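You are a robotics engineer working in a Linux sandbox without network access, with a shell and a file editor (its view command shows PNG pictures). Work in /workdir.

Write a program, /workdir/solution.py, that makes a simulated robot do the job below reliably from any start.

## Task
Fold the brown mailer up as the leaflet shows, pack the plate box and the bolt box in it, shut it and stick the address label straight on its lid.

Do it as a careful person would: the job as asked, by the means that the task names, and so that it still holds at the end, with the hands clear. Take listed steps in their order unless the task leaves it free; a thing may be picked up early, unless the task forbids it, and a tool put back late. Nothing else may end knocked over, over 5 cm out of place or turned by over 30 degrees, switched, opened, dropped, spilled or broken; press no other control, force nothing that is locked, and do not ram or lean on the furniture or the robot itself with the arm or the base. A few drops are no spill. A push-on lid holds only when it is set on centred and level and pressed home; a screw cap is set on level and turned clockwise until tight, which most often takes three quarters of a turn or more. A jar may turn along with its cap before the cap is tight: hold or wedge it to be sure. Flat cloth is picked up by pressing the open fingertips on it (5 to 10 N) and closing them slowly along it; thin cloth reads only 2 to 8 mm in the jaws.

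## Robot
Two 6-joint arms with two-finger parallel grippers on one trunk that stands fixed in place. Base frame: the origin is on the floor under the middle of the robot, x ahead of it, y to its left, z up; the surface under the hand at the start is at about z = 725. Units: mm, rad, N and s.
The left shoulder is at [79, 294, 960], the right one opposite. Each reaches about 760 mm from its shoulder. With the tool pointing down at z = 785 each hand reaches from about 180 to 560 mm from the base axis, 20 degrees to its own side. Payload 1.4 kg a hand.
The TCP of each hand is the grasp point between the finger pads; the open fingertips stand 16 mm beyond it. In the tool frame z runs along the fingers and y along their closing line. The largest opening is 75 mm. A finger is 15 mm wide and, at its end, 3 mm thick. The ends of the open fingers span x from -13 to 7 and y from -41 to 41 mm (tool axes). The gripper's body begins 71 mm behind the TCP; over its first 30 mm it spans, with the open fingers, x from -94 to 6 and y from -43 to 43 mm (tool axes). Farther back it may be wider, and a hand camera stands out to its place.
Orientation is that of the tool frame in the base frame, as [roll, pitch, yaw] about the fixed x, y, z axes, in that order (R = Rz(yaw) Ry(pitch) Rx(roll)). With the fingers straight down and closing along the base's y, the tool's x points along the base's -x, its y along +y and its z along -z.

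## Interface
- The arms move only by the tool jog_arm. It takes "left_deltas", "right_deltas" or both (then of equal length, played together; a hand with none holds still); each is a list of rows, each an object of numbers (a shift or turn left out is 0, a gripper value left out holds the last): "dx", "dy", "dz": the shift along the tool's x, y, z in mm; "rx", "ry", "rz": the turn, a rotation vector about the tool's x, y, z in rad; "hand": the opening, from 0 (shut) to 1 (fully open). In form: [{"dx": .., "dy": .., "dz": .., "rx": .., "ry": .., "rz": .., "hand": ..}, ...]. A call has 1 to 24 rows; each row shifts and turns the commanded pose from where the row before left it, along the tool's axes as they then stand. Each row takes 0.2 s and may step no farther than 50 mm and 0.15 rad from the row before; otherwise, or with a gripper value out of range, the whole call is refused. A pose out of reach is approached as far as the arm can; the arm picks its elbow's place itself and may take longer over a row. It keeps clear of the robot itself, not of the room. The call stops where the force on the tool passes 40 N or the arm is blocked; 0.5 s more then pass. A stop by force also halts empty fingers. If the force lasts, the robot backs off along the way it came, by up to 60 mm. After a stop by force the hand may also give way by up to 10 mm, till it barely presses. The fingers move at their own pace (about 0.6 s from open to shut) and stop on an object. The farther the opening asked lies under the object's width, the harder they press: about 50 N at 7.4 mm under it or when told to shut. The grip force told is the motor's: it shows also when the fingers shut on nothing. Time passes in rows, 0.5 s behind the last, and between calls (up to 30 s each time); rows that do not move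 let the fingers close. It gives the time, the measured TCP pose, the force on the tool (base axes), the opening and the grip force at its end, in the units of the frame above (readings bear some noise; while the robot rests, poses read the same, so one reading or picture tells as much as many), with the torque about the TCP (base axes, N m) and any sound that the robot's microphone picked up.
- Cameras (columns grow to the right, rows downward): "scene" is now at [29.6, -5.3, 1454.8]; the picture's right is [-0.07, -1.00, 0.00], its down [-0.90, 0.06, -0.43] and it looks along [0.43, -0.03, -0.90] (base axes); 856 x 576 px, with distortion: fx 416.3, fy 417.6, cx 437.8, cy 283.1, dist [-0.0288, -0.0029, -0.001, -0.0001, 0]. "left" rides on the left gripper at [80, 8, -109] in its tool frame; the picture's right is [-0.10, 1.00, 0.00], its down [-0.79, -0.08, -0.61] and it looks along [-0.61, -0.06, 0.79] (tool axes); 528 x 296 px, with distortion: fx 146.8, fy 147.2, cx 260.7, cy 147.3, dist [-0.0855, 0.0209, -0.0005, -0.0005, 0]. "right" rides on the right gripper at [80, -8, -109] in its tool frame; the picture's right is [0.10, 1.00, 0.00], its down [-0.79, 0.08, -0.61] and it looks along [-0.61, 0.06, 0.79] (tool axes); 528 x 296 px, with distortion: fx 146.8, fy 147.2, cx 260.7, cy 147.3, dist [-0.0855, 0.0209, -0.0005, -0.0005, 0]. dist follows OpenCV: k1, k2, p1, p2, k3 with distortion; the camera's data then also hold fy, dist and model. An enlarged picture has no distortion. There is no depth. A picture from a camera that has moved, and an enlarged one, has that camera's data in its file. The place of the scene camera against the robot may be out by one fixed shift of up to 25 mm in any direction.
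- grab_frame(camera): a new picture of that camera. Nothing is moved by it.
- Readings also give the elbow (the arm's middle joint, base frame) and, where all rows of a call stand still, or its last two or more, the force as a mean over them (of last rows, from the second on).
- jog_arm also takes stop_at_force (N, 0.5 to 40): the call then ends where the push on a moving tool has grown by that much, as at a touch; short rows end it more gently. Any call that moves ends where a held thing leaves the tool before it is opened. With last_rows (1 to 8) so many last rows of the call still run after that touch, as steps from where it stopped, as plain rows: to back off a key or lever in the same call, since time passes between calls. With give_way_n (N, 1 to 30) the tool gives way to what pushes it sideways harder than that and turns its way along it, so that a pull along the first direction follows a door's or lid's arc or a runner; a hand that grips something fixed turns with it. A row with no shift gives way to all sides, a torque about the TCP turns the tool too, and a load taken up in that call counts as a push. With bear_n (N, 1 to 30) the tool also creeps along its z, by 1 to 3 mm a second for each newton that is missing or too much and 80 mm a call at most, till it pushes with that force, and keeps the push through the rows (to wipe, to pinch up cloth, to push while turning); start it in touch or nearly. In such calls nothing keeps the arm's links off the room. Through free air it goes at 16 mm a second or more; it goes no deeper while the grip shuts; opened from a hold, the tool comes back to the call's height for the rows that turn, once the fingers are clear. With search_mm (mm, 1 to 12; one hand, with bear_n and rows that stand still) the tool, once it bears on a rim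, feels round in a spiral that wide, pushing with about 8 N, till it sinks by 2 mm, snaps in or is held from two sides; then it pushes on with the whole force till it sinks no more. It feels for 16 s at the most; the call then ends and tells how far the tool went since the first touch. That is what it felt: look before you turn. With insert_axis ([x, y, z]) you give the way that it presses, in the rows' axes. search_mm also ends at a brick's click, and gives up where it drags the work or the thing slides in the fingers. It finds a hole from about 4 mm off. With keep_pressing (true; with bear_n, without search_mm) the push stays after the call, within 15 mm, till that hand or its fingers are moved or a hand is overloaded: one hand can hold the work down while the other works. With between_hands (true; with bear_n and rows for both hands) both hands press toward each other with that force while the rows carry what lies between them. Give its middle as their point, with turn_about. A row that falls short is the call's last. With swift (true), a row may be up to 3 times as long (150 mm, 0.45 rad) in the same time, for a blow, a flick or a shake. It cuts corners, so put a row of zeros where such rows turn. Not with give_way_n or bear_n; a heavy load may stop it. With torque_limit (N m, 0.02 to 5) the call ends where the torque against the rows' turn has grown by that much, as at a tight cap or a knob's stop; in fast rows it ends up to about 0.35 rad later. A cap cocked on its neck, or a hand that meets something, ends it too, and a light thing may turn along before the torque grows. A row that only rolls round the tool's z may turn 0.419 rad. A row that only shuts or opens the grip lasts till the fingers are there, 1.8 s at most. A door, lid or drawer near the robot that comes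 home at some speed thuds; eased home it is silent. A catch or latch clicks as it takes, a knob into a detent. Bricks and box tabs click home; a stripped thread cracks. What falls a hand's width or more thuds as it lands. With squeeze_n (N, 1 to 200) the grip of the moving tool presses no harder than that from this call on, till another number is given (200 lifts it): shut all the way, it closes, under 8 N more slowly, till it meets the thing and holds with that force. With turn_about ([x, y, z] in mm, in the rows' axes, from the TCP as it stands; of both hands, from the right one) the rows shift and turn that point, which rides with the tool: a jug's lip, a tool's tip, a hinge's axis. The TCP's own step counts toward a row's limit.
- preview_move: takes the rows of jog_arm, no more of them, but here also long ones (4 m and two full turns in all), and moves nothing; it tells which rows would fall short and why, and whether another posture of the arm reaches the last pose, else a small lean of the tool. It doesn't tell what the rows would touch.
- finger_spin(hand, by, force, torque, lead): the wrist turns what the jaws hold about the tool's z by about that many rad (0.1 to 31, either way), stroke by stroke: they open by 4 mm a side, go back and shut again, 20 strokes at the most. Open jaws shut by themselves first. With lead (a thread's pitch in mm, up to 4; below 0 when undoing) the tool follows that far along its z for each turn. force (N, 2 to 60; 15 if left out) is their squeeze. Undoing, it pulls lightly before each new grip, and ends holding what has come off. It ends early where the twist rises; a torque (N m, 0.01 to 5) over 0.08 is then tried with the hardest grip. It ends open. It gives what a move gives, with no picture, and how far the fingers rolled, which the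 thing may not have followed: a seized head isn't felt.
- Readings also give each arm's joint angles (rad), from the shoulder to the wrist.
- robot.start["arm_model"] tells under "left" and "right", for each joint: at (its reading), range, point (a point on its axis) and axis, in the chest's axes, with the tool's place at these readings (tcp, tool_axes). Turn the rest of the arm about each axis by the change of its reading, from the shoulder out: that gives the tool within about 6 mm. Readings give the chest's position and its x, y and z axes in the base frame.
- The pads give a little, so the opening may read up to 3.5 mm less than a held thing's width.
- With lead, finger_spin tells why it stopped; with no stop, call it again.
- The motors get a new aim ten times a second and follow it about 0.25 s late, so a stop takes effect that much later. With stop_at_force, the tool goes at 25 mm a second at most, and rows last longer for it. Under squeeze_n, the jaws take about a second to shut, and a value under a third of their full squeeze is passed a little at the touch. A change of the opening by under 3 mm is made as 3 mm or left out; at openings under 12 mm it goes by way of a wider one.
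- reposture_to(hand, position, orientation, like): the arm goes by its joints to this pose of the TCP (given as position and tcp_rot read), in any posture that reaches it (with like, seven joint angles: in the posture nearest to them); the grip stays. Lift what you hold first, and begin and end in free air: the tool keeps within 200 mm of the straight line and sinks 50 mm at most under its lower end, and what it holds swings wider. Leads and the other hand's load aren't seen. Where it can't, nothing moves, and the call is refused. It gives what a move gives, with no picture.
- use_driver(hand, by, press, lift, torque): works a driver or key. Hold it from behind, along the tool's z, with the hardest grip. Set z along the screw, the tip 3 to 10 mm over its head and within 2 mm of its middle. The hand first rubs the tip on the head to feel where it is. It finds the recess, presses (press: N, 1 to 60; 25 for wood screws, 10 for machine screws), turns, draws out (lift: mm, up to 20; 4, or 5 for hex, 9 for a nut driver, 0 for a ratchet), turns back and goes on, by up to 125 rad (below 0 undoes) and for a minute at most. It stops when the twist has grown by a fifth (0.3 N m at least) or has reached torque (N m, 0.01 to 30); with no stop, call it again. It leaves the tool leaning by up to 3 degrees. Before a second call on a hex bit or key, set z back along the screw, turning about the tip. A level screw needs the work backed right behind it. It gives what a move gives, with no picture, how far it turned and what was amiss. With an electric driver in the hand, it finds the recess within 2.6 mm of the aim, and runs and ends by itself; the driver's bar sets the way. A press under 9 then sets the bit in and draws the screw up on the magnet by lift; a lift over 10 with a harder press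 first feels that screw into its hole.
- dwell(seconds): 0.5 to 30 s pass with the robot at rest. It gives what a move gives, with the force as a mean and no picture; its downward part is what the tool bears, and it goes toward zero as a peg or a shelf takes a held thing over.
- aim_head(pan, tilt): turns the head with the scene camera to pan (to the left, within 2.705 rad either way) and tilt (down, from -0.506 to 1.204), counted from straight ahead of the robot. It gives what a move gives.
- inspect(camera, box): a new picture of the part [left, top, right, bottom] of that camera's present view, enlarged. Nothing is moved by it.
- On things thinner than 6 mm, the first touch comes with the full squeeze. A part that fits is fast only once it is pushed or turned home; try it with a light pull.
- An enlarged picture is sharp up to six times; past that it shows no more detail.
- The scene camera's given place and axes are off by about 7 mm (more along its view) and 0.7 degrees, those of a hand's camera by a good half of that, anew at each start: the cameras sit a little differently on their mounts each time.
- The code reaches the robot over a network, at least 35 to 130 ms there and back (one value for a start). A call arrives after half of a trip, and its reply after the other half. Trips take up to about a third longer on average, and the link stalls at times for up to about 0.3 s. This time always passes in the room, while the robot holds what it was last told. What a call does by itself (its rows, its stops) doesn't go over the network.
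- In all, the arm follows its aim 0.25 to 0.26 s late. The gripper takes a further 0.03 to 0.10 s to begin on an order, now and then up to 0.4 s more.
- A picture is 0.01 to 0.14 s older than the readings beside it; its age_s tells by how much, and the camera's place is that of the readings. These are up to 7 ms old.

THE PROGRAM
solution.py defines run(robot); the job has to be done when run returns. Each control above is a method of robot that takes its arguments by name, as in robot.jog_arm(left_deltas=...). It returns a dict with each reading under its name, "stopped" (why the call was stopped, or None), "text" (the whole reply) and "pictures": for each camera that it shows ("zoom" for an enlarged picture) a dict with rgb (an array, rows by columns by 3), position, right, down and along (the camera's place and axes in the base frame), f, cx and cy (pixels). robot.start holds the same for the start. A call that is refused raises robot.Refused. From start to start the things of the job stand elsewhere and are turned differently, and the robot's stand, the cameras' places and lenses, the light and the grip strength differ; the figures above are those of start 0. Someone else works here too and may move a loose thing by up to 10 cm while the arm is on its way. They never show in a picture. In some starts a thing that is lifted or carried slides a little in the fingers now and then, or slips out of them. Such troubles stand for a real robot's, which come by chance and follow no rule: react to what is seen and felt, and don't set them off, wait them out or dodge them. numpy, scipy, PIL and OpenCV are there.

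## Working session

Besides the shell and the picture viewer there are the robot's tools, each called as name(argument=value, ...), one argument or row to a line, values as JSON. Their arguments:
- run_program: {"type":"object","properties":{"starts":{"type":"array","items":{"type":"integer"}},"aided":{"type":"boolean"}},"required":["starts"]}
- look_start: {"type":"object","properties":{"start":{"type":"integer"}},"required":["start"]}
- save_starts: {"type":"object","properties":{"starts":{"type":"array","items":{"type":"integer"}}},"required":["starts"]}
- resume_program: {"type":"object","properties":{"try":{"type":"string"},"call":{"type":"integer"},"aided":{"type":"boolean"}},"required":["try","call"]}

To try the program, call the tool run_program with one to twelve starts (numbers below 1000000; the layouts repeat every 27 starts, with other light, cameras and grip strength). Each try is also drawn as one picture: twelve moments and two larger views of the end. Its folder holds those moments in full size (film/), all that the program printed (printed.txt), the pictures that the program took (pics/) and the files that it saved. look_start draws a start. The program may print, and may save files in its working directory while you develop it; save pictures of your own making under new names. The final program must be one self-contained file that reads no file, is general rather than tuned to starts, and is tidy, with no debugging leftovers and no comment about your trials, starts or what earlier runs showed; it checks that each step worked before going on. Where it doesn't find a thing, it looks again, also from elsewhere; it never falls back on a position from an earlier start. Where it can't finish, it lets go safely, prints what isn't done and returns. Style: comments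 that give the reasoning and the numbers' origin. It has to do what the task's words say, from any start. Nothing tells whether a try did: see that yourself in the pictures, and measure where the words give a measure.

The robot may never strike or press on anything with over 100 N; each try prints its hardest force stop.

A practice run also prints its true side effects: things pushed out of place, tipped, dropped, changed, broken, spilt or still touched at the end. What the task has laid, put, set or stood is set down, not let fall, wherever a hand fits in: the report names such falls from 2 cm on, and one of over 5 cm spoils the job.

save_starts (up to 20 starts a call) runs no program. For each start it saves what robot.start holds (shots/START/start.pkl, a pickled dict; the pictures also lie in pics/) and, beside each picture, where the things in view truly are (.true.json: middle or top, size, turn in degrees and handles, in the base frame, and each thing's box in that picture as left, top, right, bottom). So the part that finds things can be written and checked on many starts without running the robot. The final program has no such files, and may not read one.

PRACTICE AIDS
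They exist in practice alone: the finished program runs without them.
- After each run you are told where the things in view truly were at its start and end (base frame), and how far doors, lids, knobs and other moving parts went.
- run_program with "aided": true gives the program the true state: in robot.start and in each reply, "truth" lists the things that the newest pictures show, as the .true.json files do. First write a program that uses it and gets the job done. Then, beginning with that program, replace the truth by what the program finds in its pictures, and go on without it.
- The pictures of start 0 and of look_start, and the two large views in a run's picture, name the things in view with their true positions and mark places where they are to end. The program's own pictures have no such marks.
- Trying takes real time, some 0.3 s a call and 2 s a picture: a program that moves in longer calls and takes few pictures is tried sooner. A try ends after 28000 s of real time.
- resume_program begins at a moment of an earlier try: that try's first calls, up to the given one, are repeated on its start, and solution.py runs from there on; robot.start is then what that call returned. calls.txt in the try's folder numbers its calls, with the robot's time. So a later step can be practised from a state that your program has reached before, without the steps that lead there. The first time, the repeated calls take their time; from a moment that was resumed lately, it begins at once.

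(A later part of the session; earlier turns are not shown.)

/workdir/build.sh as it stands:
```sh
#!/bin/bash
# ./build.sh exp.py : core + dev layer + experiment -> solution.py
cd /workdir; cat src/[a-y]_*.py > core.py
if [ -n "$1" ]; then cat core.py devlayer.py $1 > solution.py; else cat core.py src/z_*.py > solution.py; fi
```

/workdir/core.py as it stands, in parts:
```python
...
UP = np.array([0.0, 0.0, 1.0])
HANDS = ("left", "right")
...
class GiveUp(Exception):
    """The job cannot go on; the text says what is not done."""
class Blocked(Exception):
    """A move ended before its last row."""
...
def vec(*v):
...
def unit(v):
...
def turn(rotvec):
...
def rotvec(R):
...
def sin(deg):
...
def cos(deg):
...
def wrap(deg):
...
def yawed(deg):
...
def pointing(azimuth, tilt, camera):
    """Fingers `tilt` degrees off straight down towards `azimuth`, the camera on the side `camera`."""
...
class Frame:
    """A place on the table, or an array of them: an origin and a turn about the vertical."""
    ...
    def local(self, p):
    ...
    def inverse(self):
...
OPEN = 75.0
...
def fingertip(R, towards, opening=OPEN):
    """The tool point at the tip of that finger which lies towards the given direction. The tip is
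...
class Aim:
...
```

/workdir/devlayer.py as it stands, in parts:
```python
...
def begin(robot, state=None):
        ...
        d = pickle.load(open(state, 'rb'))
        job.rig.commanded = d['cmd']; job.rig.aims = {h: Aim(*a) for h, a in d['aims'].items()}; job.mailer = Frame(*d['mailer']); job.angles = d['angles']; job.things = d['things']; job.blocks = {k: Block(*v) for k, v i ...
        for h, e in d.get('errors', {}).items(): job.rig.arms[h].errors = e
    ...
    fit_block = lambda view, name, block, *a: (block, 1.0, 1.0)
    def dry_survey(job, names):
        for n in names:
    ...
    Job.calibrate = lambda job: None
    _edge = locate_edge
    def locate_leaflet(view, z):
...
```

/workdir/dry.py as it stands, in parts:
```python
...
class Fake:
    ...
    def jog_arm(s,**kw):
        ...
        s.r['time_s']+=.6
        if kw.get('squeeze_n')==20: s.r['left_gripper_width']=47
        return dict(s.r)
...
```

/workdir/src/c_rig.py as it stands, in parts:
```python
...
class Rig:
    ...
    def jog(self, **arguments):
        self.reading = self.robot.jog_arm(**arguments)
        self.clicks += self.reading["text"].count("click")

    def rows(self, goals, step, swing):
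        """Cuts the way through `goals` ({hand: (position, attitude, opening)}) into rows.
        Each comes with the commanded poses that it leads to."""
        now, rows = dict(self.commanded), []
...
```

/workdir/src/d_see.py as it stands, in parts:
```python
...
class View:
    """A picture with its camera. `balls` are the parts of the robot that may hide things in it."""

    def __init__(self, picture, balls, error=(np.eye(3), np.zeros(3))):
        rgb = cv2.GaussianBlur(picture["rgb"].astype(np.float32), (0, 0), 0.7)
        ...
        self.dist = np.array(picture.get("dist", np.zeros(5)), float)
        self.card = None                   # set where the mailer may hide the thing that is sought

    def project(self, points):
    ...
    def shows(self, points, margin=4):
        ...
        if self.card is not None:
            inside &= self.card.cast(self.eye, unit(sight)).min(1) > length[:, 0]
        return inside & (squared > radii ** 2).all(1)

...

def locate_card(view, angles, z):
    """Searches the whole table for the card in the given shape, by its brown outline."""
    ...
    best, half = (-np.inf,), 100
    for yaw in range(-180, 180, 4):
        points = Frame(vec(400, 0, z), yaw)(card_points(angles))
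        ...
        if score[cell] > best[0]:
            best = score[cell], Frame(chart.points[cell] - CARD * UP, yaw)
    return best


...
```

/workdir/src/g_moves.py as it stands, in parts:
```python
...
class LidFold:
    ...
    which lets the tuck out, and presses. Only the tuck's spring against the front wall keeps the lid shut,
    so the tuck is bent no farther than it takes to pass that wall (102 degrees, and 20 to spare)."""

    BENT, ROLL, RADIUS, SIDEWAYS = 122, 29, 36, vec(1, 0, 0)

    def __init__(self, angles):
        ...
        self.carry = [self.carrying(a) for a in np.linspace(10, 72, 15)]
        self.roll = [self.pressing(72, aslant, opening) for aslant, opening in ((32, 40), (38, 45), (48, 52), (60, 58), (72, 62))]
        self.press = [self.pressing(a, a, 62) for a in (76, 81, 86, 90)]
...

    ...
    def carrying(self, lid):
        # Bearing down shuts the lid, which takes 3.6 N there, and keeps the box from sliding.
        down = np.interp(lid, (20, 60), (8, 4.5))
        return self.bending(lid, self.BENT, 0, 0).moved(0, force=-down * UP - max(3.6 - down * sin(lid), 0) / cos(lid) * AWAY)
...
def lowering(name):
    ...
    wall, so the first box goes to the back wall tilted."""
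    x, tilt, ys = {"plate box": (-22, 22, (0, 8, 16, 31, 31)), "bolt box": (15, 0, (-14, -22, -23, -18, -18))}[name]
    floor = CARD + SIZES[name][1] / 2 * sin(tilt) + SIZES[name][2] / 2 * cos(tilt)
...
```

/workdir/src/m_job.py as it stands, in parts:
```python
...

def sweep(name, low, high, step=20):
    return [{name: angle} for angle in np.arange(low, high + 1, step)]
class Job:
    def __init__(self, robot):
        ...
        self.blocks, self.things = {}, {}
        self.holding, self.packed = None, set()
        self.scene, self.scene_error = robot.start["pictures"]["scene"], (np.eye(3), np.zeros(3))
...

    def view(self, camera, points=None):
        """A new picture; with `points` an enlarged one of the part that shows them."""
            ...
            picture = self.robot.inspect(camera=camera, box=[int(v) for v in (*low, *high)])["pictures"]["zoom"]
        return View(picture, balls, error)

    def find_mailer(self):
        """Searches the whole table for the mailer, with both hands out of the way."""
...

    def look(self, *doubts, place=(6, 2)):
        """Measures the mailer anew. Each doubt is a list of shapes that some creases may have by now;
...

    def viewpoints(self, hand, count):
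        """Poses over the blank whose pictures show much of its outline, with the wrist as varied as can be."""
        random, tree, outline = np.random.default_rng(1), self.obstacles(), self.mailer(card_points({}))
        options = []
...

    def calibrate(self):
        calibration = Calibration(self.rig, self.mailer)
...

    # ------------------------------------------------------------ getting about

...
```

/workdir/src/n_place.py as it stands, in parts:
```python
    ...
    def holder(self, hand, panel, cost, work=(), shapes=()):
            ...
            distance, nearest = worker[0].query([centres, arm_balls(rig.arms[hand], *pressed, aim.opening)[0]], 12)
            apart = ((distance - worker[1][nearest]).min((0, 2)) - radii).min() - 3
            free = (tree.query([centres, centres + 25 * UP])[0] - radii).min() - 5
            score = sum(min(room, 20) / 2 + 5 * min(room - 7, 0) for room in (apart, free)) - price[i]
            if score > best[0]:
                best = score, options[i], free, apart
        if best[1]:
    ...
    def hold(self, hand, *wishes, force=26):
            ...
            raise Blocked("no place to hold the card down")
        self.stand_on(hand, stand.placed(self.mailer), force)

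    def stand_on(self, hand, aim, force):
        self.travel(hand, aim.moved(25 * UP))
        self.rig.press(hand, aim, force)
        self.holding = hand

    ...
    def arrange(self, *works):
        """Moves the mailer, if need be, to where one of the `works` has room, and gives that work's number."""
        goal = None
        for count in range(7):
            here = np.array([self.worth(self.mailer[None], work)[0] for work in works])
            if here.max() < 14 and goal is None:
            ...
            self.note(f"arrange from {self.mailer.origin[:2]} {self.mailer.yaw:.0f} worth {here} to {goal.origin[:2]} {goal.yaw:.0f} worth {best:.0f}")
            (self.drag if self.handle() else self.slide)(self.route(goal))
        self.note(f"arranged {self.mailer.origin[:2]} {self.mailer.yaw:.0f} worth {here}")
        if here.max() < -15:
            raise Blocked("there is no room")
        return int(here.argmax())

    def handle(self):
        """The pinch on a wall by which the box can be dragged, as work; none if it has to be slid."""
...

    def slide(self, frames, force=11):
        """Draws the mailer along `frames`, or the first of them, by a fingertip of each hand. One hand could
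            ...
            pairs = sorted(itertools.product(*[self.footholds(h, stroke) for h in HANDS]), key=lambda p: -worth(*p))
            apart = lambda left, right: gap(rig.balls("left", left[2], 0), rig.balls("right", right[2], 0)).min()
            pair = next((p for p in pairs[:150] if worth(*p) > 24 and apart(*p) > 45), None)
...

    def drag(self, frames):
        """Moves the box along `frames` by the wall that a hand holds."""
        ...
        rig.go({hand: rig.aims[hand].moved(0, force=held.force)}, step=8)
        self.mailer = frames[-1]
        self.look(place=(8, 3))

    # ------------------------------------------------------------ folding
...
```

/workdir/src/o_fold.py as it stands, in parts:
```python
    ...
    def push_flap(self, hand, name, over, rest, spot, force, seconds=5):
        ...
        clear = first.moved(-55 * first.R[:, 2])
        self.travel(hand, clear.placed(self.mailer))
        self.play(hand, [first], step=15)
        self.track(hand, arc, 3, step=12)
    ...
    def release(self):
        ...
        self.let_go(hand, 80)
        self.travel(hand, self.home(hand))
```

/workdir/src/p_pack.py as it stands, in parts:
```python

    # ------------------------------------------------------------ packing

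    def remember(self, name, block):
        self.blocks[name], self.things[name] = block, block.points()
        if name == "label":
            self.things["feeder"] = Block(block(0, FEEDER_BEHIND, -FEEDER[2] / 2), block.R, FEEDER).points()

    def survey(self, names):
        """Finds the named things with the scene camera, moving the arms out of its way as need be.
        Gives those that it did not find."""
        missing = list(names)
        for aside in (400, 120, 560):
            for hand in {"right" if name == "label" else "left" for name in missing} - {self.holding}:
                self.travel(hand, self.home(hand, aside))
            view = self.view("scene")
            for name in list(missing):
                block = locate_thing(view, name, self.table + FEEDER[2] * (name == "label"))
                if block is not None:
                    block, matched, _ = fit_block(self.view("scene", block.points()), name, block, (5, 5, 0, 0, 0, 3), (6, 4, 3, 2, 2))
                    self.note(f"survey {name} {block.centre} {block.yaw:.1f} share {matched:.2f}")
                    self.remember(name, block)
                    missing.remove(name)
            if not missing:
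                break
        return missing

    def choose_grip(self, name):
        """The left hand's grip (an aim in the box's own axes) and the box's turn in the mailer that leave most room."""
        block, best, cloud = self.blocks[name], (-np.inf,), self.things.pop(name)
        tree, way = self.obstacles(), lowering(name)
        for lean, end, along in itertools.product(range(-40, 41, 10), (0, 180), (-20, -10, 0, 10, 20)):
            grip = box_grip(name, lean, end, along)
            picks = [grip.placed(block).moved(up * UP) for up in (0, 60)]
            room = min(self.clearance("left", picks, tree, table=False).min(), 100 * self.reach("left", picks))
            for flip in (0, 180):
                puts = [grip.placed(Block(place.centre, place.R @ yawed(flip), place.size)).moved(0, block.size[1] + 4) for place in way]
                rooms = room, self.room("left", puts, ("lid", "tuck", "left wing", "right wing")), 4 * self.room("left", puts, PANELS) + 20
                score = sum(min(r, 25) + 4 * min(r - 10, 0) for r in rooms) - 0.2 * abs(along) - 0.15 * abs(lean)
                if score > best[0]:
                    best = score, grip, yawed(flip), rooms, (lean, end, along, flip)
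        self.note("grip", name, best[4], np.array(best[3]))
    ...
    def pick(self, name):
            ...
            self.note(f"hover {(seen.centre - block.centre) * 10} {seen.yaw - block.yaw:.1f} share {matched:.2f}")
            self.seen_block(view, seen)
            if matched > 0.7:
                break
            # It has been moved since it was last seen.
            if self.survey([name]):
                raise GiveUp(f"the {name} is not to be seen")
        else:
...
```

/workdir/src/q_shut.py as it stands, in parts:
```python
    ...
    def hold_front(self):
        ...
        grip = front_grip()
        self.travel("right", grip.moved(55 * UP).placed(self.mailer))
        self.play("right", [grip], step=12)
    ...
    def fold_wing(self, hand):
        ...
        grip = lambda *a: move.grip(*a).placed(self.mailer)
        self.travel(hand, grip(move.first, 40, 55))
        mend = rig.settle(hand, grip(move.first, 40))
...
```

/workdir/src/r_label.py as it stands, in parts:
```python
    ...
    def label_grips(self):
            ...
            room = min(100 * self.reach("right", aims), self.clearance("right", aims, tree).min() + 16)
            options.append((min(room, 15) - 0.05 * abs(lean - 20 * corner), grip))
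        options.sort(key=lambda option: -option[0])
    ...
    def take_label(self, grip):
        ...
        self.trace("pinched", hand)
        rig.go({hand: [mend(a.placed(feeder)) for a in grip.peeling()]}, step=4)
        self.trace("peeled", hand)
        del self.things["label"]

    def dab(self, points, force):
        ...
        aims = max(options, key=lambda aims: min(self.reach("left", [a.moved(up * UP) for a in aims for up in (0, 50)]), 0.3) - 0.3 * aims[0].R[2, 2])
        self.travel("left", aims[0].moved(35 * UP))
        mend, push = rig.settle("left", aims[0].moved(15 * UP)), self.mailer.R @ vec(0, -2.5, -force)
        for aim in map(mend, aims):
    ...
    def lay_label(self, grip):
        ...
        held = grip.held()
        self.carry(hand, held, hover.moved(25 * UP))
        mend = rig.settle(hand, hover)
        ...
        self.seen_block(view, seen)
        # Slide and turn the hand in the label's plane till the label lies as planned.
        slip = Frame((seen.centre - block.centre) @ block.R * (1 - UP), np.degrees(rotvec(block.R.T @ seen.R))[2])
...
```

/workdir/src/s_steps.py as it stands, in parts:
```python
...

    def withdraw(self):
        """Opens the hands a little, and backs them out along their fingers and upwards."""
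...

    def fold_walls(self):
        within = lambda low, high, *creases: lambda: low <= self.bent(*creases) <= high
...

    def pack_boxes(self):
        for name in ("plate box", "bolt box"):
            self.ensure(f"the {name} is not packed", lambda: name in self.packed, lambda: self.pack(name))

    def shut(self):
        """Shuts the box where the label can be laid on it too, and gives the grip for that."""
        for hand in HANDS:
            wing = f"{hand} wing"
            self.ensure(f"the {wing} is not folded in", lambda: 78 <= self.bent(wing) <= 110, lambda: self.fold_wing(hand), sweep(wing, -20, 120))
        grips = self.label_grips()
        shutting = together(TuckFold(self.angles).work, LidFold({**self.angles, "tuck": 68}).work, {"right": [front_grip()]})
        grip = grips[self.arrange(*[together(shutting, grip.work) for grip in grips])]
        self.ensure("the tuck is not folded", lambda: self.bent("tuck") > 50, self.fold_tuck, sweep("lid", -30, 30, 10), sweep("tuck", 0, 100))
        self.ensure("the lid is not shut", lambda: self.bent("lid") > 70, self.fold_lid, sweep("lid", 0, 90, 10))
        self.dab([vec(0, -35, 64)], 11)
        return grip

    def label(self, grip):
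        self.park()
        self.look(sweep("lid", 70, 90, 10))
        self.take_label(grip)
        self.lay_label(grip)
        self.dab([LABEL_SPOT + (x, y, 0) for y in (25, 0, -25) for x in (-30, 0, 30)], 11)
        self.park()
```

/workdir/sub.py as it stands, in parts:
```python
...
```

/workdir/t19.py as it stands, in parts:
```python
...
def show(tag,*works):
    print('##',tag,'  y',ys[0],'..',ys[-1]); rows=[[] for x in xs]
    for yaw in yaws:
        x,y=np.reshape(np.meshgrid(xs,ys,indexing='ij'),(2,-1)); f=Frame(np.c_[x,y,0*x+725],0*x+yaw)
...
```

```bash
cd /workdir && cp -r src old/src3 && python3 - <<'E'
from sub import sub
sub('g_moves.py','''so the tuck is bent no farther than it takes to pass that wall (102 degrees, and 20 to spare)."""

    BENT, ROLL, RADIUS, SIDEWAYS = 122, 29, 36, vec(1, 0, 0)''','''so the tuck is bent little farther than the 102 degrees that it takes to pass that wall."""

    BENT, ROLL, RADIUS, SIDEWAYS = 118, 30, 36, vec(1, 0, 0)''')
sub('g_moves.py','down = np.interp(lid, (20, 60), (8, 4.5))','down = np.interp(lid, (20, 60), (6.5, 4.2))')
sub('g_moves.py','''((32, 40), (38, 45), (48, 52), (60, 58), (72, 62))''','''((33, 42), (39, 46), (48, 52), (60, 58), (72, 62))''')
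sub('g_moves.py','''"plate box": (-22, 22''','''"plate box": (-12, 22''')

# refusals become Blocked
sub('c_rig.py','''        self.reading = self.robot.jog_arm(**arguments)
''','''        try:
            self.reading = self.robot.jog_arm(**arguments)
        except self.robot.Refused as reason:
            self.aims = {h: self.here(h) for h in HANDS}
            raise Blocked(reason) from None
''')

sub('d_see.py','def locate_card(view, angles, z):','def locate_card(view, angles, z, yaws):')
sub('d_see.py','for yaw in range(-180, 180, 4):','for yaw in yaws:')
sub('d_see.py','''            best = score[cell], Frame(chart.points[cell] - CARD * UP, yaw)
    return best
''','''            best = score[cell], Frame(chart.points[cell] - CARD * UP, yaw)
    return best[1]
''')
s=open('src/m_job.py').read()
a=s.index('    def find_mailer'); b=s.index('    def look(')
s=s[:a]+'''    def search(self, view):
        """Searches the whole view for the mailer. Gives its place and the share of its outline that shows
        there. A shut box looks the same either way round, so it is sought within 60 degrees of its last turn."""
        yaws = range(-180, 180, 4) if self.mailer is None else self.mailer.yaw + np.arange(-60, 61, 4)
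        card = Card(locate_card(view, self.angles, self.table, yaws), self.angles)
        card, found, _ = fit_card([view], card, {"place": (15, 4), "camera": (3, 0.3)}, (8, 6, 4, 3, 3))
        self.note(f"search {share(found):.2f} {card.frame.origin} {card.frame.yaw:.0f}")
        return card.frame, share(found)

    def find_mailer(self):
        """Searches with the hands out of the way, and with the head turned otherwise if that is not enough."""
        for pan, tilt in ((0.08, 1.05), (0.08, 0.9), (-0.3, 1.05), (0.45, 1.05)):
            self.robot.aim_head(pan=pan, tilt=tilt)
            frame, matched = self.search(self.view("scene"))
            if matched > 0.5:
                self.mailer = frame
                return
        raise GiveUp("the mailer is not to be seen")

    def approach(self, hand, aim):
        """Takes the hand to an aim in the mailer's frame. A mailer that no hand holds may be moved meanwhile."""
        self.travel(hand, aim.placed(self.mailer))
        if self.holding or self.dry:
            return
        view = self.view("scene")
        here = share(fit_card([view], Card(self.mailer, self.angles), {"place": (1.5, 0.5)}, (3, 3))[1])
        self.note(f"approach {here:.2f}")
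        if here < 0.6:
            frame, there = self.search(view)
            if there > here + 0.15 and apart(frame, self.mailer) > 8:
                self.mailer = frame
                raise Blocked("the mailer has been moved")

'''+s[b:]
a=s.index('    def calibrate'); b=s.index('    # ------------------------------------------------------------ getting about')
s=s[:a]+'''    def calibrate(self, seed):
        """Lets each hand look at the flat blank and touch it. Tells whether the blank lay still meanwhile."""
        calibration, first = Calibration(self.rig, self.mailer), self.mailer
        for hand in HANDS:
            count = 0
            for aim in self.viewpoints(hand, 8, seed):
                self.travel(hand, aim)
                self.rig.wait(0.5)
                view = self.view(hand)
                _, found, covariance = fit_card([view], Card(self.mailer, {}), {"camera": (15, 5)}, (25, 25, 16, 12, 8, 5, 4, 3, 3))
                if share(found) > 0.65:
                    misses = calibration.add_view(hand, view, covariance[-6:, -6:])
                    self.mailer, count = calibration.frame(), count + 1
            if count < 5:
                return False
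            # Pictures leave some doubt how far the camera is behind the fingertips; a touch settles it.
            options = [Aim(p, pointing(0, 0, 180), 0) for p in self.mailer(card_points({}, ("base", "front", "back", "lid")))
                       if abs(self.mailer.local(p)[0]) < 80 and -100 < self.mailer.local(p)[1] < 220]
            spot = max(options, key=lambda a: self.reach(hand, [a])).moved(CARD / 2 * UP)
            self.travel(hand, spot.moved(25 * UP))
            self.rig.touch(hand, spot)
            misses = calibration.add_touch(hand)
            self.mailer = calibration.frame()
            self.let_go(hand)
            self.park()
        if apart(self.search(self.view("scene"))[0], first) > 5:
            return False
        view = self.view("scene", self.mailer(card_points({})))
        found = fit_card([view], Card(self.mailer, {}), {"camera": (15, 1)}, (40, 30, 16, 12, 8, 5, 4, 3, 3))[1]
        self.scene_error = view.error()
        self.note(f"calibrated misses {misses * 10} scene {share(found):.2f} {view.eye - view.told[0]} {calibration.found * 10}")
        return True

'''+s[b:]
s=s.replace('def viewpoints(self, hand, count):','def viewpoints(self, hand, count, seed):').replace('np.random.default_rng(1), self.obstacles()','np.random.default_rng(seed), self.obstacles()')
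s=s.replace('''def sweep(''','''def apart(a, b):
    """How far two frames differ (mm), with a degree as the 2 mm that it makes at the box's corners."""
    return np.linalg.norm(a.origin - b.origin) + 2 * abs(wrap(a.yaw - b.yaw))


def sweep(''')
s=s.replace('''        self.holding, self.packed = None, set()''','''        self.holding, self.packed, self.peels = None, set(), []''')
open('src/m_job.py','w').write(s)

s=open('src/n_place.py').read()
s=s.replace('''        self.stand_on(hand, stand.placed(self.mailer), force)

    def stand_on(self, hand, aim, force):
        self.travel(hand, aim.moved(25 * UP))
        self.rig.press(hand, aim, force)
''','''        self.approach(hand, stand.moved(25 * UP))
        self.rig.press(hand, stand.placed(self.mailer), force)
''')
s=s.replace('''            apart = ((distance''','''            between = ((distance''').replace('for room in (apart, free))','for room in (between, free))').replace('options[i], free, apart','options[i], free, between')
s=s.replace('''        goal = None
        for count in range(7):''','''        goal = None
        self.sight([name for name in SIZES if name in self.things])
        for count in range(7):''')
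s=s.replace('''            (self.drag if self.handle() else self.slide)(self.route(goal))
''','''            try:
                (self.drag if self.handle() else self.slide)(self.route(goal))
            except Blocked as reason:
                self.note(f"BLOCKED arrange: {reason}")
                self.recover()
            self.review(place=(10, 4))
''')
a=s.index("            apart = lambda left, right"); b=s.index('    def drag(')
s=s[:a]+'''            between = lambda left, right: gap(rig.balls("left", left[2], 0), rig.balls("right", right[2], 0)).min()
            pair = next((p for p in pairs[:150] if worth(*p) > 24 and between(*p) > 45), None)
            if pair:
                break
        else:
            raise Blocked("the mailer is out of reach")
        self.note(f"slide {len(stroke.yaw)} of {len(frames)} worth {worth(*pair):.0f}", *[f"{p[0]:.0f} {p[1][:2]} {p[2].R[0, :, 2] * 10}" for p in pair])
        ways = {hand: [Aim(point, aim.R[0], 0) for point in aim.point] for hand, (_, _, aim) in zip(HANDS, pair)}
        self.travel("left", ways["left"][0].moved(25 * UP))
        self.approach("right", ways["right"][0].moved(25 * UP).placed(self.mailer.inverse()))
        self.draw(ways)
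        self.mailer = stroke[-1]
        self.park()

    def draw(self, ways, force=11):
        """Stands each hand of {hand: aims} on its first aim, and draws what lies under it along the others."""
        rig = self.rig
        for hand, way in ways.items():
            rig.press(hand, way[0], force)
        # The friction on the table, about 0.35, bends the soft arms back: it is fed forward, and what
        # they still lag is made up for on the way.
        bias, last = {hand: np.zeros(3) for hand in ways}, len(ways["left"]) - 1
        lag = lambda hand, k: (ways[hand][k].point - rig.tip(hand, ways[hand][k].at)) * (1 - UP)
        for k in [*range(1, last), last, last, last]:
            ahead = {hand: lag(hand, k) for hand in ways}
            if k == last and max(map(np.linalg.norm, ahead.values())) < 3:
                break
            rig.go({hand: ways[hand][k].moved(bias[hand], force=force * (0.35 * way / (np.linalg.norm(way) + 2) - UP))
                    for hand, way in ahead.items()}, step=12)
            for hand in ways:
                bias[hand] = np.clip(0.8 * bias[hand] + 0.6 * lag(hand, k) * (not self.dry), -25, 25)
        self.note("slid", *[f"miss {lag(h, -1)} bias {bias[h]}" for h in ways])
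        # Bent arms would shoot the load on as they lift.
        rest = {hand: rig.here(hand, way[0].at).moved(0, 0) for hand, way in ways.items()}
        rig.go({hand: [aim.moved(0, force=-force * UP), aim, aim.moved(30 * UP)] for hand, aim in rest.items()}, step=15)

'''+s[b:]
s=s.replace('def slide(self, frames, force=11):','def slide(self, frames):')
s=s.replace('''        self.mailer = frames[-1]
        self.look(place=(8, 3))
''','''        self.mailer = frames[-1]
''')
open('src/n_place.py','w').write(s)

sub('o_fold.py','''        self.travel(hand, clear.placed(self.mailer))
''','''        self.approach(hand, clear)
''')
sub('q_shut.py','''        self.travel("right", grip.moved(55 * UP).placed(self.mailer))''','''        self.approach("right", grip.moved(55 * UP))''')
sub('q_shut.py','''        self.travel(hand, grip(move.first, 40, 55))''','''        self.approach(hand, move.grip(move.first, 40, 55))''')

open('src/p_pack.py','w').write('''
    # ------------------------------------------------------------ packing

    def remember(self, name, block):
        """Notes where a thing is. What lies in or on the mailer is in nothing's way."""
        self.blocks[name] = block
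        self.things.pop(name, None)
        if not self.contains(block):
            self.things[name] = block.points()
            if name == "label":
                self.things["feeder"] = Block(block(0, FEEDER_BEHIND, -FEEDER[2] / 2), block.R, FEEDER).points()

    def contains(self, block):
        return (np.abs(self.mailer.local(block.centre)[:2]) < (100, 60)).all()

    def sight(self, names):
        """Looks for the named things with the scene camera. Gives those that it does not show."""
        missing, card = [], Card(self.mailer, self.angles)
        view = self.view("scene", hidden_by=card) if names else None
        for name in names:
            block = locate_thing(view, name, self.table + FEEDER[2] * (name == "label"))
            if block is None:
                missing.append(name)
                continue
            if self.contains(block):
                # There it lies on the mailer's floor or lid, and so elsewhere on the same line of sight.
                z = self.table + (LABEL_SPOT[2] if name == "label" else CARD + block.size[2] / 2)
                block = Block(view.on_level(view.project(block.centre), z)[0], block.R, block.size)
            block, matched, _ = fit_block(self.view("scene", block.points(), card), name, block, (5, 5, 0, 0, 0, 3), (6, 4, 3, 2, 2))
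            if name not in self.blocks or np.linalg.norm(block.centre - self.blocks[name].centre) > 4:
                self.note(f"sight {name} {block.centre} {block.yaw:.1f} share {matched:.2f} local {self.mailer.local(block.centre)} {wrap(2 * (block.yaw - self.mailer.yaw)) / 2:.1f}")
            self.remember(name, block)
        return missing

    def survey(self, names):
        """Finds the named things, moving the arms out of the camera's way as need be."""
        for aside in (400, 120, 560):
            for hand in {"right" if name == "label" else "left" for name in names} - {self.holding}:
                self.travel(hand, self.home(hand, aside))
            names = self.sight(names)
            if not names:
                return
        raise GiveUp(f"the {names[0]} is not to be seen")

    def shove(self, name, shift):
        """Draws a box along by a fingertip on its top."""
        block = self.blocks[name]
        cloud, top = self.things.pop(name, None), block(0, 0, block.size[2] / 2)
        tree, parts = self.obstacles(), np.linspace(0, 1, int(np.linalg.norm(shift) / 25) + 2)
        way = lambda R, parts: [Aim(top + part * shift, R, 0, at=fingertip(R, UP, -2)) for part in parts]

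        def room(R):
            aims = way(R, (0, 1))
            aims += [aims[0].moved(45 * UP), aims[1].moved(30 * UP)]
            return min(100 * self.reach("left", aims), self.clearance("left", aims, tree).min() + 8, 20) - 15 * R[2, 2]
        aims = way(max(ATTITUDES[ATTITUDES[:, 2, 2] < -0.6], key=room), parts)
        self.note(f"shove {name} {shift} room {room(aims[0].R):.0f}")
        if cloud is not None:
            self.things[name] = cloud
        self.travel("left", aims[0].moved(45 * UP))
        self.draw({"left": aims})
        self.remember(name, Block(block.centre + shift, block.R, block.size))

    def fetch(self, name):
        """Draws a box that cannot be gripped where it lies to a free place, about 400 mm from the arm's foot."""
        cloud, centre = self.things.pop(name), self.blocks[name].centre
        tree, self.things[name] = self.obstacles(), cloud

        def worth(shift):
            free = [min(tree.query(cloud[::3] + part * shift)[0].min(), 60) for part in (0.1, 0.3, 0.5, 0.7, 1)]
            off = abs(np.linalg.norm((centre + shift - self.rig.arms["left"].foot)[:2]) - 400)
            return 10 * min(*free, 15) + 2 * free[-1] - off - 5 * max(self.edge + 15 - cloud[:, 0].min() - shift[0], 0)
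        self.shove(name, max((length * vec(cos(a), sin(a), 0) for length in (50, 90, 130) for a in range(0, 360, 20)), key=worth))

    def choose_grip(self, name):
        """The left hand's grip (an aim in the box's own axes) and the box's turn in the mailer that leave
        most room, and the room that the grip has on the table."""
        block, best, cloud = self.blocks[name], (-np.inf,), self.things.pop(name)
        tree, way = self.obstacles(), lowering(name)
        for lean, end, along in itertools.product(range(-40, 41, 10), (0, 180), (-20, -10, 0, 10, 20)):
            grip = box_grip(name, lean, end, along)
            picks = [grip.placed(block).moved(up * UP) for up in (0, 60)]
            room = min(self.clearance("left", picks, tree, table=False).min(), 100 * self.reach("left", picks))
            for flip in (0, 180):
                puts = [grip.placed(Block(place.centre, place.R @ yawed(flip), place.size)).moved(0, block.size[1] + 4) for place in way]
                rooms = room, self.room("left", puts, ("lid", "tuck", "left wing", "right wing")), 4 * self.room("left", puts, PANELS) + 20
                score = sum(min(r, 25) + 4 * min(r - 10, 0) for r in rooms) - 0.2 * abs(along) - 0.15 * abs(lean)
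                if score > best[0]:
                    best = score, grip, yawed(flip), room, rooms, (lean, end, along, flip)
        self.note("grip", name, best[5], np.array(best[4]))
        self.things[name] = cloud
        return best[1:4]

    def pick(self, name):
        """Grips the box where it lies. Gives it as a block in the tool's frame, and its turn in the mailer."""
        rig, fetched = self.rig, 0
        for _ in range(6):
            self.survey([name])
            block, (grip, flip, room) = self.blocks[name], self.choose_grip(name)
            if room < 8 - 4 * fetched:
                self.fetch(name)
                fetched += 1
                continue
            self.travel("left", grip.placed(block).moved(50 * UP))
            mend = rig.settle("left", grip.placed(block).moved(50 * UP))
            view = self.view("left")
            seen, matched, _ = fit_block(view, name, block, (8, 8, 0, 0, 0, 4))
            self.note(f"hover {(seen.centre - block.centre) * 10} {seen.yaw - block.yaw:.1f} share {matched:.2f}")
            self.seen_block(view, seen)
            # Otherwise it has been moved since the scene camera saw it.
            if matched > 0.7:
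                break
        else:
            raise Blocked(f"the {name} cannot be gripped")
        rig.go({"left": [mend(grip.placed(seen).moved(up * UP)) for up in (20, 0)]}, step=10)
        rig.go({"left": [rig.aims["left"].moved(0, 0)] * 6}, squeeze_n=20)
        self.trace("gripped", "left")
        p, R = rig.pose("left")
        held = Block((seen.centre - p) @ R * (1, 0, 1), grip.R.T, seen.size)
        self.check_grip(held)
        del self.things[name]
        return held, flip

    def check_grip(self, held):
        # The pads give, so the opening reads up to 3.5 mm less than the box's width (task sheet).
        if abs(self.rig.opening("left") - held.size[1] + 1) > 5:
            raise Blocked("the box is not between the fingers")

    def put_in(self, name, held, flip):
        rig, way = self.rig, lowering(name)
        carrying = lambda place: Aim(place.centre, place.R @ flip @ held.R.T, 0, at=held.centre)
        rig.go({"left": rig.aims["left"].moved(30 * UP)}, step=10)
        self.check_grip(held)
        self.carry("left", held, carrying(way[0]).moved(15 * UP))
        self.check_grip(held)
        # It may have slid and turned between the fingers.
        p, R = rig.pose("left")
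        view = self.view("left")
        seen, matched, _ = fit_block(view, name, Block(p + R @ held.centre, R @ held.R, held.size), (12, 1, 4, 1, 6, 1), (20, 12, 8, 5, 3, 2, 2))
        self.note(f"held {held.centre * 10} {(seen.centre - p) @ R * 10} {np.degrees(rotvec(held.R.T @ R.T @ seen.R))} share {matched:.2f}")
        self.seen_block(view, seen)
        if matched > 0.7:
            held = Block((held.centre + ((seen.centre - p) @ R - held.centre) * 0.8) * (1, 0, 1), R.T @ seen.R, held.size)
        aims = [carrying(place).placed(self.mailer) for place in way]
        mend = rig.settle("left", aims[1])
        rig.go({"left": [mend(aim) for aim in aims[2:]]}, step=5)
        self.check_grip(held)
        self.trace(f"down {self.mailer.local(rig.tip('left', held.centre))}", "left")
        rig.go({"left": [rig.aims["left"].moved(0, held.size[1] + 6)] * 3}, squeeze_n=200)
        last = rig.aims["left"]
        rig.go({"left": [last.moved(25 * last.R @ held.R[:, 2]), mend(aims[0]).moved(0, last.opening)]}, step=10)
        self.packed.add(name)

    def pack(self, name):
        rig, way = self.rig, lowering(name)
        self.arrange(*[{"left": [box_grip(name, lean, end, 0).placed(place) for place in way[::2]]} for lean in (-20, 0, 20) for end in (0, 180)])
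        if self.contains(self.blocks[name]):
            self.hold_front()
            self.shove(name, self.mailer(way[-1].centre * (1, 1.2, 0)) - self.blocks[name](0, 0, 0) * (1 - UP) - self.table * UP)
            self.packed.add(name)
            return
        self.release()
        held, flip = self.pick(name)
        origin = rig.aims["left"]
        try:
            self.put_in(name, held, flip)
        except Blocked:
            # A box that is still in the hand goes back to where it lay.
            if abs(rig.opening("left") - held.size[1] + 1) < 4:
                rig.go({"left": rig.here("left").moved(50 * UP)}, step=10)
                self.carry("left", held, origin.moved(30 * UP).placed(self.mailer.inverse()))
                rig.go({"left": origin}, step=8)
            raise

    def stowed(self, name):
        """Whether the box lies in the mailer, clear of where wings, tuck and second box have to go."""
        if self.sight([name]) or self.dry:
            # The walls may hide it; then it counts that it was let go inside.
            return name in self.packed
        points = self.mailer.local(self.blocks[name].points())
        return np.abs(points[:, 0]).max() < 94 and points[:, 1].max() < 66 and points[:, 1].min() > (5 if name == "plate box" else -54)

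    def carry(self, hand, held, goal):
        self.rig.arms[hand].load = np.array([(*p, 5) for p in held.points(20)])
        try:
            self.approach(hand, goal)
        finally:
            self.rig.arms[hand].load = np.zeros((0, 4))

    def seen_block(self, view, block):
        pass
''')
sub('m_job.py','def view(self, camera, points=None):','def view(self, camera, points=None, hidden_by=None):')
sub('m_job.py','        return View(picture, balls, error)','        return View(picture, balls, error, hidden_by)')
sub('d_see.py','''`balls` are the parts of the robot that may hide things in it."""

    def __init__(self, picture, balls, error=(np.eye(3), np.zeros(3))):''','''`balls` are the parts of the robot that may hide things in it, as may `card`."""

    def __init__(self, picture, balls, error=(np.eye(3), np.zeros(3)), card=None):''')
sub('d_see.py','''        self.card = None                   # set where the mailer may hide the thing that is sought
''','''        self.card = card
''')
sub('d_see.py','''self.card.cast(self.eye, unit(sight)).min(1) > length[:, 0]''','''self.card.cast(self.eye, unit(sight)).min(1) > length[:, 0] - 5''')

s=open('src/r_label.py').read()
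s=s.replace('''            options.append((min(room, 15) - 0.05 * abs(lean - 20 * corner), grip))''','''            # A corner from which the label would not peel comes last.
            options.append((min(room, 15) - 0.05 * abs(lean - 20 * corner) - 6 * self.peels.count(corner), grip))''')
s=s.replace('''        self.seen_block(view, seen)
        feeder = Frame(seen.centre, seen.yaw)
''','''        self.seen_block(view, seen)
        if matched < 0.7:
            raise Blocked("the label has been moved")
        feeder = Frame(seen.centre, seen.yaw)
        self.peels.append(grip.corner)
''')
s=s.replace('''        rig.go({hand: [mend(a.placed(feeder)) for a in grip.peeling()]}, step=4)
        self.trace("peeled", hand)
''','''        for aim in grip.peeling():
            rig.go({hand: mend(aim.placed(feeder))}, step=4)
            # A label that holds on keeps the soft arm back.
            self.note(f"peel lag {feeder.local(rig.tip(hand, aim.at)) - aim.point}")
            if np.linalg.norm(rig.tip(hand, aim.at) - feeder(aim.point)) > 22:
                rig.go({hand: [mend(grip.pinching(PEEL, w).placed(feeder)) for w in (0, 20, 20)]}, step=6)
                raise Blocked("the label does not peel")
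        self.trace("peeled", hand)
''')
s=s.replace('''        self.travel("left", aims[0].moved(35 * UP))
''','''        self.approach("left", aims[0].moved(35 * UP).placed(self.mailer.inverse()))
''')
s=s.replace('''self.carry(hand, held, hover.moved(25 * UP))''','''self.carry(hand, held, grip.laying()[0].moved(LABEL_SPOT + 25 * UP))''')
s=s.replace('''        # Slide and turn the hand''','''        if whole < 0.3:
            if not self.sight(["label"]) and np.linalg.norm(self.blocks["label"].centre - block.centre) > 100:
                raise Blocked("the label is not in the hand")
            seen = block
        # Slide and turn the hand''')
s=s.replace('''        self.travel(hand, self.home(hand))
''','''
    def stick_label(self):
        self.survey(["label"])
        grips = self.label_grips()
        grip = grips[self.arrange(*[grip.work for grip in grips])]
        self.take_label(grip)
        self.lay_label(grip)

    def labelled(self):
        self.survey(["label"])
        return self.contains(self.blocks["label"])
''')
open('src/r_label.py','w').write(s)

s=open('src/s_steps.py').read()
a=s.index('    def withdraw'); b=s.index('    def fold_walls')
s=s[:a]+'''    def recover(self):
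        """Opens the hands a little, backs them out along their fingers and upwards, and parks them."""
        for tries_left in (2, 1, 0):
            try:
                for hand in sorted(HANDS, key=lambda h: h == self.holding):
                    here = self.rig.here(hand).moved(0, min(self.rig.opening(hand) + 14, OPEN))
                    ways = [[here.moved(-back * here.R[:, 2]), here.moved(up * UP - back * here.R[:, 2])]
                            for back, up in ((35, 45), (35, 15), (10, 45), (0, 30))]
                    if here.point[2] < self.table + 260 and np.linalg.norm(here.point - self.home(hand).point) > 40:
                        way = max(ways, key=lambda way: min(self.reach(hand, way), 0.03))
                        self.rig.go({hand: [here] * 3 + way}, step=12, squeeze_n=200)
                self.holding = None
                self.park()
                return
            except Blocked as reason:
                self.note(f"BLOCKED recover: {reason}")
                if not tries_left:
                    raise GiveUp("an arm is stuck") from None

    def review(self, *doubts, place=(6, 2)):
        """Measures the mailer anew, and searches for it if it is not where it was."""
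        before = self.mailer, self.angles
        matched = self.look(*doubts, place=place)
        if matched < 0.6:
            self.release()
            self.park()
            options = [(matched, self.mailer, self.angles)]
            for shapes in itertools.product(*[(shapes[0], shapes[len(shapes) // 2], shapes[-1]) for shapes in doubts[:1]]):
                self.mailer, self.angles = before[0], {**before[1], **dict(*shapes)}
                self.mailer = self.search(self.view("scene"))[0]
                options.append((self.look(*doubts, place=(15, 4)), self.mailer, self.angles))
                if options[-1][0] > 0.7:
                    break
            _, self.mailer, self.angles = max(options, key=lambda option: option[0])

    def ensure(self, what, done, step, *doubts, tries=4):
        """Takes `step` till a look at the mailer shows that it is `done`."""
        for count in range(tries + 1):
            if done():
                return
            if count == tries:
                raise GiveUp(what)
            self.begun(what, count)
            try:
                step()
                self.park()
            except Blocked as reason:
                self.note(f"BLOCKED {what}: {reason}")
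                self.trace("blocked", "left")
                self.recover()
            self.review(*doubts)

    def begun(self, what, count):
        pass

    def get_ready(self):
        for seed in (1, 2, 3):
            self.park()
            self.find_mailer()
            self.note_room()
            if self.calibrate(seed):
                self.look()
                self.note_room()
                return
        raise GiveUp("the hands' cameras do not show the mailer")

    def note_room(self):
        view = self.view("scene")
        self.edge, self.things["leaflet"] = locate_edge(view, self.table), locate_leaflet(view, self.table)
        self.survey(list(SIZES))
        self.park()

'''+s[b:]
a=s.index('    def pack_boxes')
s=s[:a]+'''    def pack_boxes(self):
        for name in ("plate box", "bolt box"):
            self.ensure(f"the {name} is not packed", lambda: self.stowed(name), lambda: self.pack(name), tries=5)

    def shut(self):
        """Shuts the box at a place where the label can be laid on it too."""
        for hand in HANDS:
            wing = f"{hand} wing"
            self.ensure(f"the {wing} is not folded in", lambda: 78 <= self.bent(wing) <= 110, lambda: self.fold_wing(hand), sweep(wing, -20, 120))
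        shutting = together(TuckFold(self.angles).work, LidFold({**self.angles, "tuck": 68}).work, {"right": [front_grip()]})
        self.arrange(*[together(shutting, grip.work) for grip in self.label_grips()])
        self.ensure("the tuck is not folded", lambda: self.bent("tuck") > 50, self.fold_tuck, sweep("lid", -30, 30, 10), sweep("tuck", 0, 100))
        self.ensure("the lid is not shut", lambda: self.bent("lid") > 70, self.fold_lid, sweep("lid", 0, 90, 10))
        self.press_lid()

    def press_lid(self):
        self.ensure("the lid does not stay shut", lambda: self.bent("lid") > 86, lambda: self.dab([vec(0, -35, 64)], 11), sweep("lid", 60, 90, 10))

    def label(self):
        self.ensure("the label is not on the lid", self.labelled, self.stick_label, tries=5)
        label, pressed = self.blocks["label"], []
        spots = [self.mailer.local(label(x, y, 0)) for y in (25, 0, -25) for x in (-30, 0, 30)]
        self.ensure("the label is not pressed on", lambda: pressed, lambda: pressed.append(self.dab(spots, 11)), sweep("lid", 70, 90, 10))
        self.press_lid()
        self.survey(["label"])
        # Straight, to a careful eye, is within 5 degrees.
        if abs(wrap(self.blocks["label"].yaw - self.mailer.yaw)) > 5:
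            raise GiveUp("the label does not lie straight")
'''
open('src/s_steps.py','w').write(s)

s=open('devlayer.py').read()
a=s.index('    def dry_survey'); b=s.index('    _edge = locate_edge')
s=s[:a]+'''    def dry_sight(job, names):
        for n in names:
            t = TRUTH['address label' if n == 'label' else n]
            if n not in job.blocks: job.remember(n, Block(t['centre'], yawed(t['yaw']), SIZES[n]))
            if n == 'label' and n not in job.things: job.remember(n, Block(job.mailer(LABEL_SPOT), job.mailer.R, SIZES[n]))
        return []
    Job.sight = dry_sight
    def dry_find(job):
        t = TRUTH['brown mailer']; job.mailer = Frame([*t['centre'][:2], 725.], t['yaw'])
    Job.find_mailer = dry_find
    Job.calibrate = lambda job, seed: True
'''+s[b:]
s=s.replace("job.packed = d.get('packed', set())","job.packed = d.get('packed', set()); job.peels = []")
open('devlayer.py','w').write(s)
E
cat > whole.py <<'E'
@guarded
def run(robot):
    job = begin(robot); TRACE[0] = 0; WATCH[:] = ['plate box', 'bolt box', 'address label']
    job.get_ready()
    job.fold_walls()
    for hand in HANDS: job.fold_side(hand)
    job.pack_boxes()
    job.shut()
    job.label()
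    job.snap('done')
E
./build.sh whole.py; (python3 dry.py 10 'WARN|BLOCK|grip|shove|RETRY|peel' | tail -20) & python3 dry.py 19 'WARN|BLOCK|grip|shove|RETRY' | tail -20; wait
```

```text
WARN pry:1733 left margin 0.64 cmd 0.05 gap 59
WARN pry:1728 left margin 0.65 cmd 0.08 gap 107
WARN pry:1733 left margin 0.63 cmd 0.51 gap 15
   grip plate box (0, 0, 0, 180) [25. 17. 35.]
   BLOCKED the plate box is not packed: the box is not between the fingers
== 748s plate box packed RETRY
WARN pry:1712 left margin 1.03 cmd 1.03 gap 15
WARN pry:1715 left margin 1.03 cmd 0.95 gap 13
   grip plate box (10, 0, 20, 180) [-74.  17.  39.]
   shove plate box [-100.  -84.    0.] room 35
   grip plate box (0, 180, 0, 0) [25. 17. 35.]
   BLOCKED the plate box is not packed: the box is not between the fingers
== 797s plate box packed RETRYTraceback (most recent call last):
  File "/workdir/dry.py", line 32, in <module>
    try: runpy.run_path(os.environ.get('SOL','/workdir/solution.py'))['run'](f); print('dry ok',f.n,'calls',round(f.r['time_s']),'s; cpu',round(time.time()-t,1))
         ~~~~~~~~~~~~~~~~~~~~~~~~~~~~~~~~~~~~~~~~~~~~~~~~~~~~~~~~~~~~~~~~~~~^^^
  File "/workdir/solution.py", line 2562, in run
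    if Job.dry: return f(robot)
                       ~^^^^^^^
  File "/workdir/solution.py", line 2603, in run
    job.pack_boxes()
    ~~~~~~~~~~~~~~^^
  File "/workdir/solution.py", line 2376, in pack_boxes
    self.ensure(f"the {name} is not packed", lambda: self.stowed(name), lambda: self.pack(name), tries=5)
    ~~~~~~~~~~~^^^^^^^^^^^^^^^^^^^^^^^^^^^^^^^^^^^^^^^^^^^^^^^^^^^^^^^^^^^^^^^^^^^^^^^^^^^^^^^^^^^^^^^^^^
  File "/workdir/solution.py", line 2310, in ensure
    step()
    ~~~~^^
  File "/workdir/solution.py", line 2376, in <lambda>
    self.ensure(f"the {name} is not packed", lambda: self.stowed(name), lambda: self.pack(name), tries=5)
                                                                                ~~~~~~~~~^^^^^^
  File "/workdir/solution.py", line 2073, in pack
    held, flip = self.pick(name)
                 ~~~~~~~~~^^^^^^
  File "/workdir/solution.py", line 2009, in pick
    block, (grip, flip, room) = self.blocks[name], self.choose_grip(name)
                                                   ~~~~~~~~~~~~~~~~^^^^^^
  File "/workdir/solution.py", line 1988, in choose_grip
    block, best, cloud = self.blocks[name], (-np.inf,), self.things.pop(name)
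                                                        ~~~~~~~~~~~~~~~^^^^^^
KeyError: 'plate box'
Traceback (most recent call last):
  File "/workdir/dry.py", line 32, in <module>
    try: runpy.run_path(os.environ.get('SOL','/workdir/solution.py'))['run'](f); print('dry ok',f.n,'calls',round(f.r['time_s']),'s; cpu',round(time.time()-t,1))
         ~~~~~~~~~~~~~~~~~~~~~~~~~~~~~~~~~~~~~~~~~~~~~~~~~~~~~~~~~~~~~~~~~~~^^^
  File "/workdir/solution.py", line 2562, in run
    if Job.dry: return f(robot)
                       ~^^^^^^^
  File "/workdir/solution.py", line 2603, in run
    job.pack_boxes()
    ~~~~~~~~~~~~~~^^
  File "/workdir/solution.py", line 2376, in pack_boxes
    self.ensure(f"the {name} is not packed", lambda: self.stowed(name), lambda: self.pack(name), tries=5)
    ~~~~~~~~~~~^^^^^^^^^^^^^^^^^^^^^^^^^^^^^^^^^^^^^^^^^^^^^^^^^^^^^^^^^^^^^^^^^^^^^^^^^^^^^^^^^^^^^^^^^^
  File "/workdir/solution.py", line 2310, in ensure
    step()
    ~~~~^^
  File "/workdir/solution.py", line 2376, in <lambda>
    self.ensure(f"the {name} is not packed", lambda: self.stowed(name), lambda: self.pack(name), tries=5)
                                                                                ~~~~~~~~~^^^^^^
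  File "/workdir/solution.py", line 2073, in pack
    held, flip = self.pick(name)
                 ~~~~~~~~~^^^^^^
  File "/workdir/solution.py", line 2009, in pick
    block, (grip, flip, room) = self.blocks[name], self.choose_grip(name)
                                                   ~~~~~~~~~~~~~~~~^^^^^^
  File "/workdir/solution.py", line 1988, in choose_grip
    block, best, cloud = self.blocks[name], (-np.inf,), self.things.pop(name)
                                                        ~~~~~~~~~~~~~~~^^^^^^
KeyError: 'plate box'
```

```bash
cd /workdir && python3 - <<'E'
from sub import sub
sub('p_pack.py','''            self.survey([name])
            block, (grip''','''            self.survey([name])
            if self.contains(self.blocks[name]):
                raise Blocked(f"the {name} is in the mailer")
            block, (grip''')
s=open('dry.py').read()
s=s.replace("        if kw.get('squeeze_n')==20: s.r['left_gripper_width']=47","        s.sq=kw.get('squeeze_n',getattr(s,'sq',0))\n        if s.sq==20: s.r['left_gripper_width']=47")
open('dry.py','w').write(s)
E
./build.sh whole.py; (python3 dry.py 10 'BLOCK|grip|shove|RETRY|peel' 2>&1 | tail -12|cut -c1-150) & python3 dry.py 19 'BLOCK|grip|shove|RETRY' 2>&1 | tail -12|cut -c1-150; wait
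```

```text
dry ok 380 calls 1073 s; cpu 45.6
   grip plate box (0, 0, 0, 180) [25. 17. 35.]
   grip bolt box (-10, 0, 0, 180) [25. 18. 44.]
   label grips 12:1/15/0 12:1/30/0 11:1/0/0 11:1/45/0 10:-1/15/0 10:-1/30/0
   label grips 12:1/15/0 12:1/30/0 11:1/0/0 11:1/45/0 10:-1/15/0 10:-1/30/0
   peel lag [ 0.  0. -0.]
   peel lag [-0.  0. -0.]
   peel lag [-0.  0.  0.]
dry ok 407 calls 1124 s; cpu 50.3
   grip plate box (10, 0, 20, 180) [-74.  17.  39.]
   shove plate box [-100.  -84.    0.] room 35
   grip plate box (0, 180, 0, 0) [25. 17. 35.]
   grip bolt box (-20, 180, 0, 0) [26. 20. 48.]
   label grips 12:1/15/0 12:-1/-15/0 12:-1/-15/180 12:-1/-30/180 12:-1/-30/0 11:1/0/0
   label grips 12:1/15/0 12:-1/-15/0 12:-1/-15/180 12:-1/-30/180 12:-1/-30/0 11:1/0/0
```

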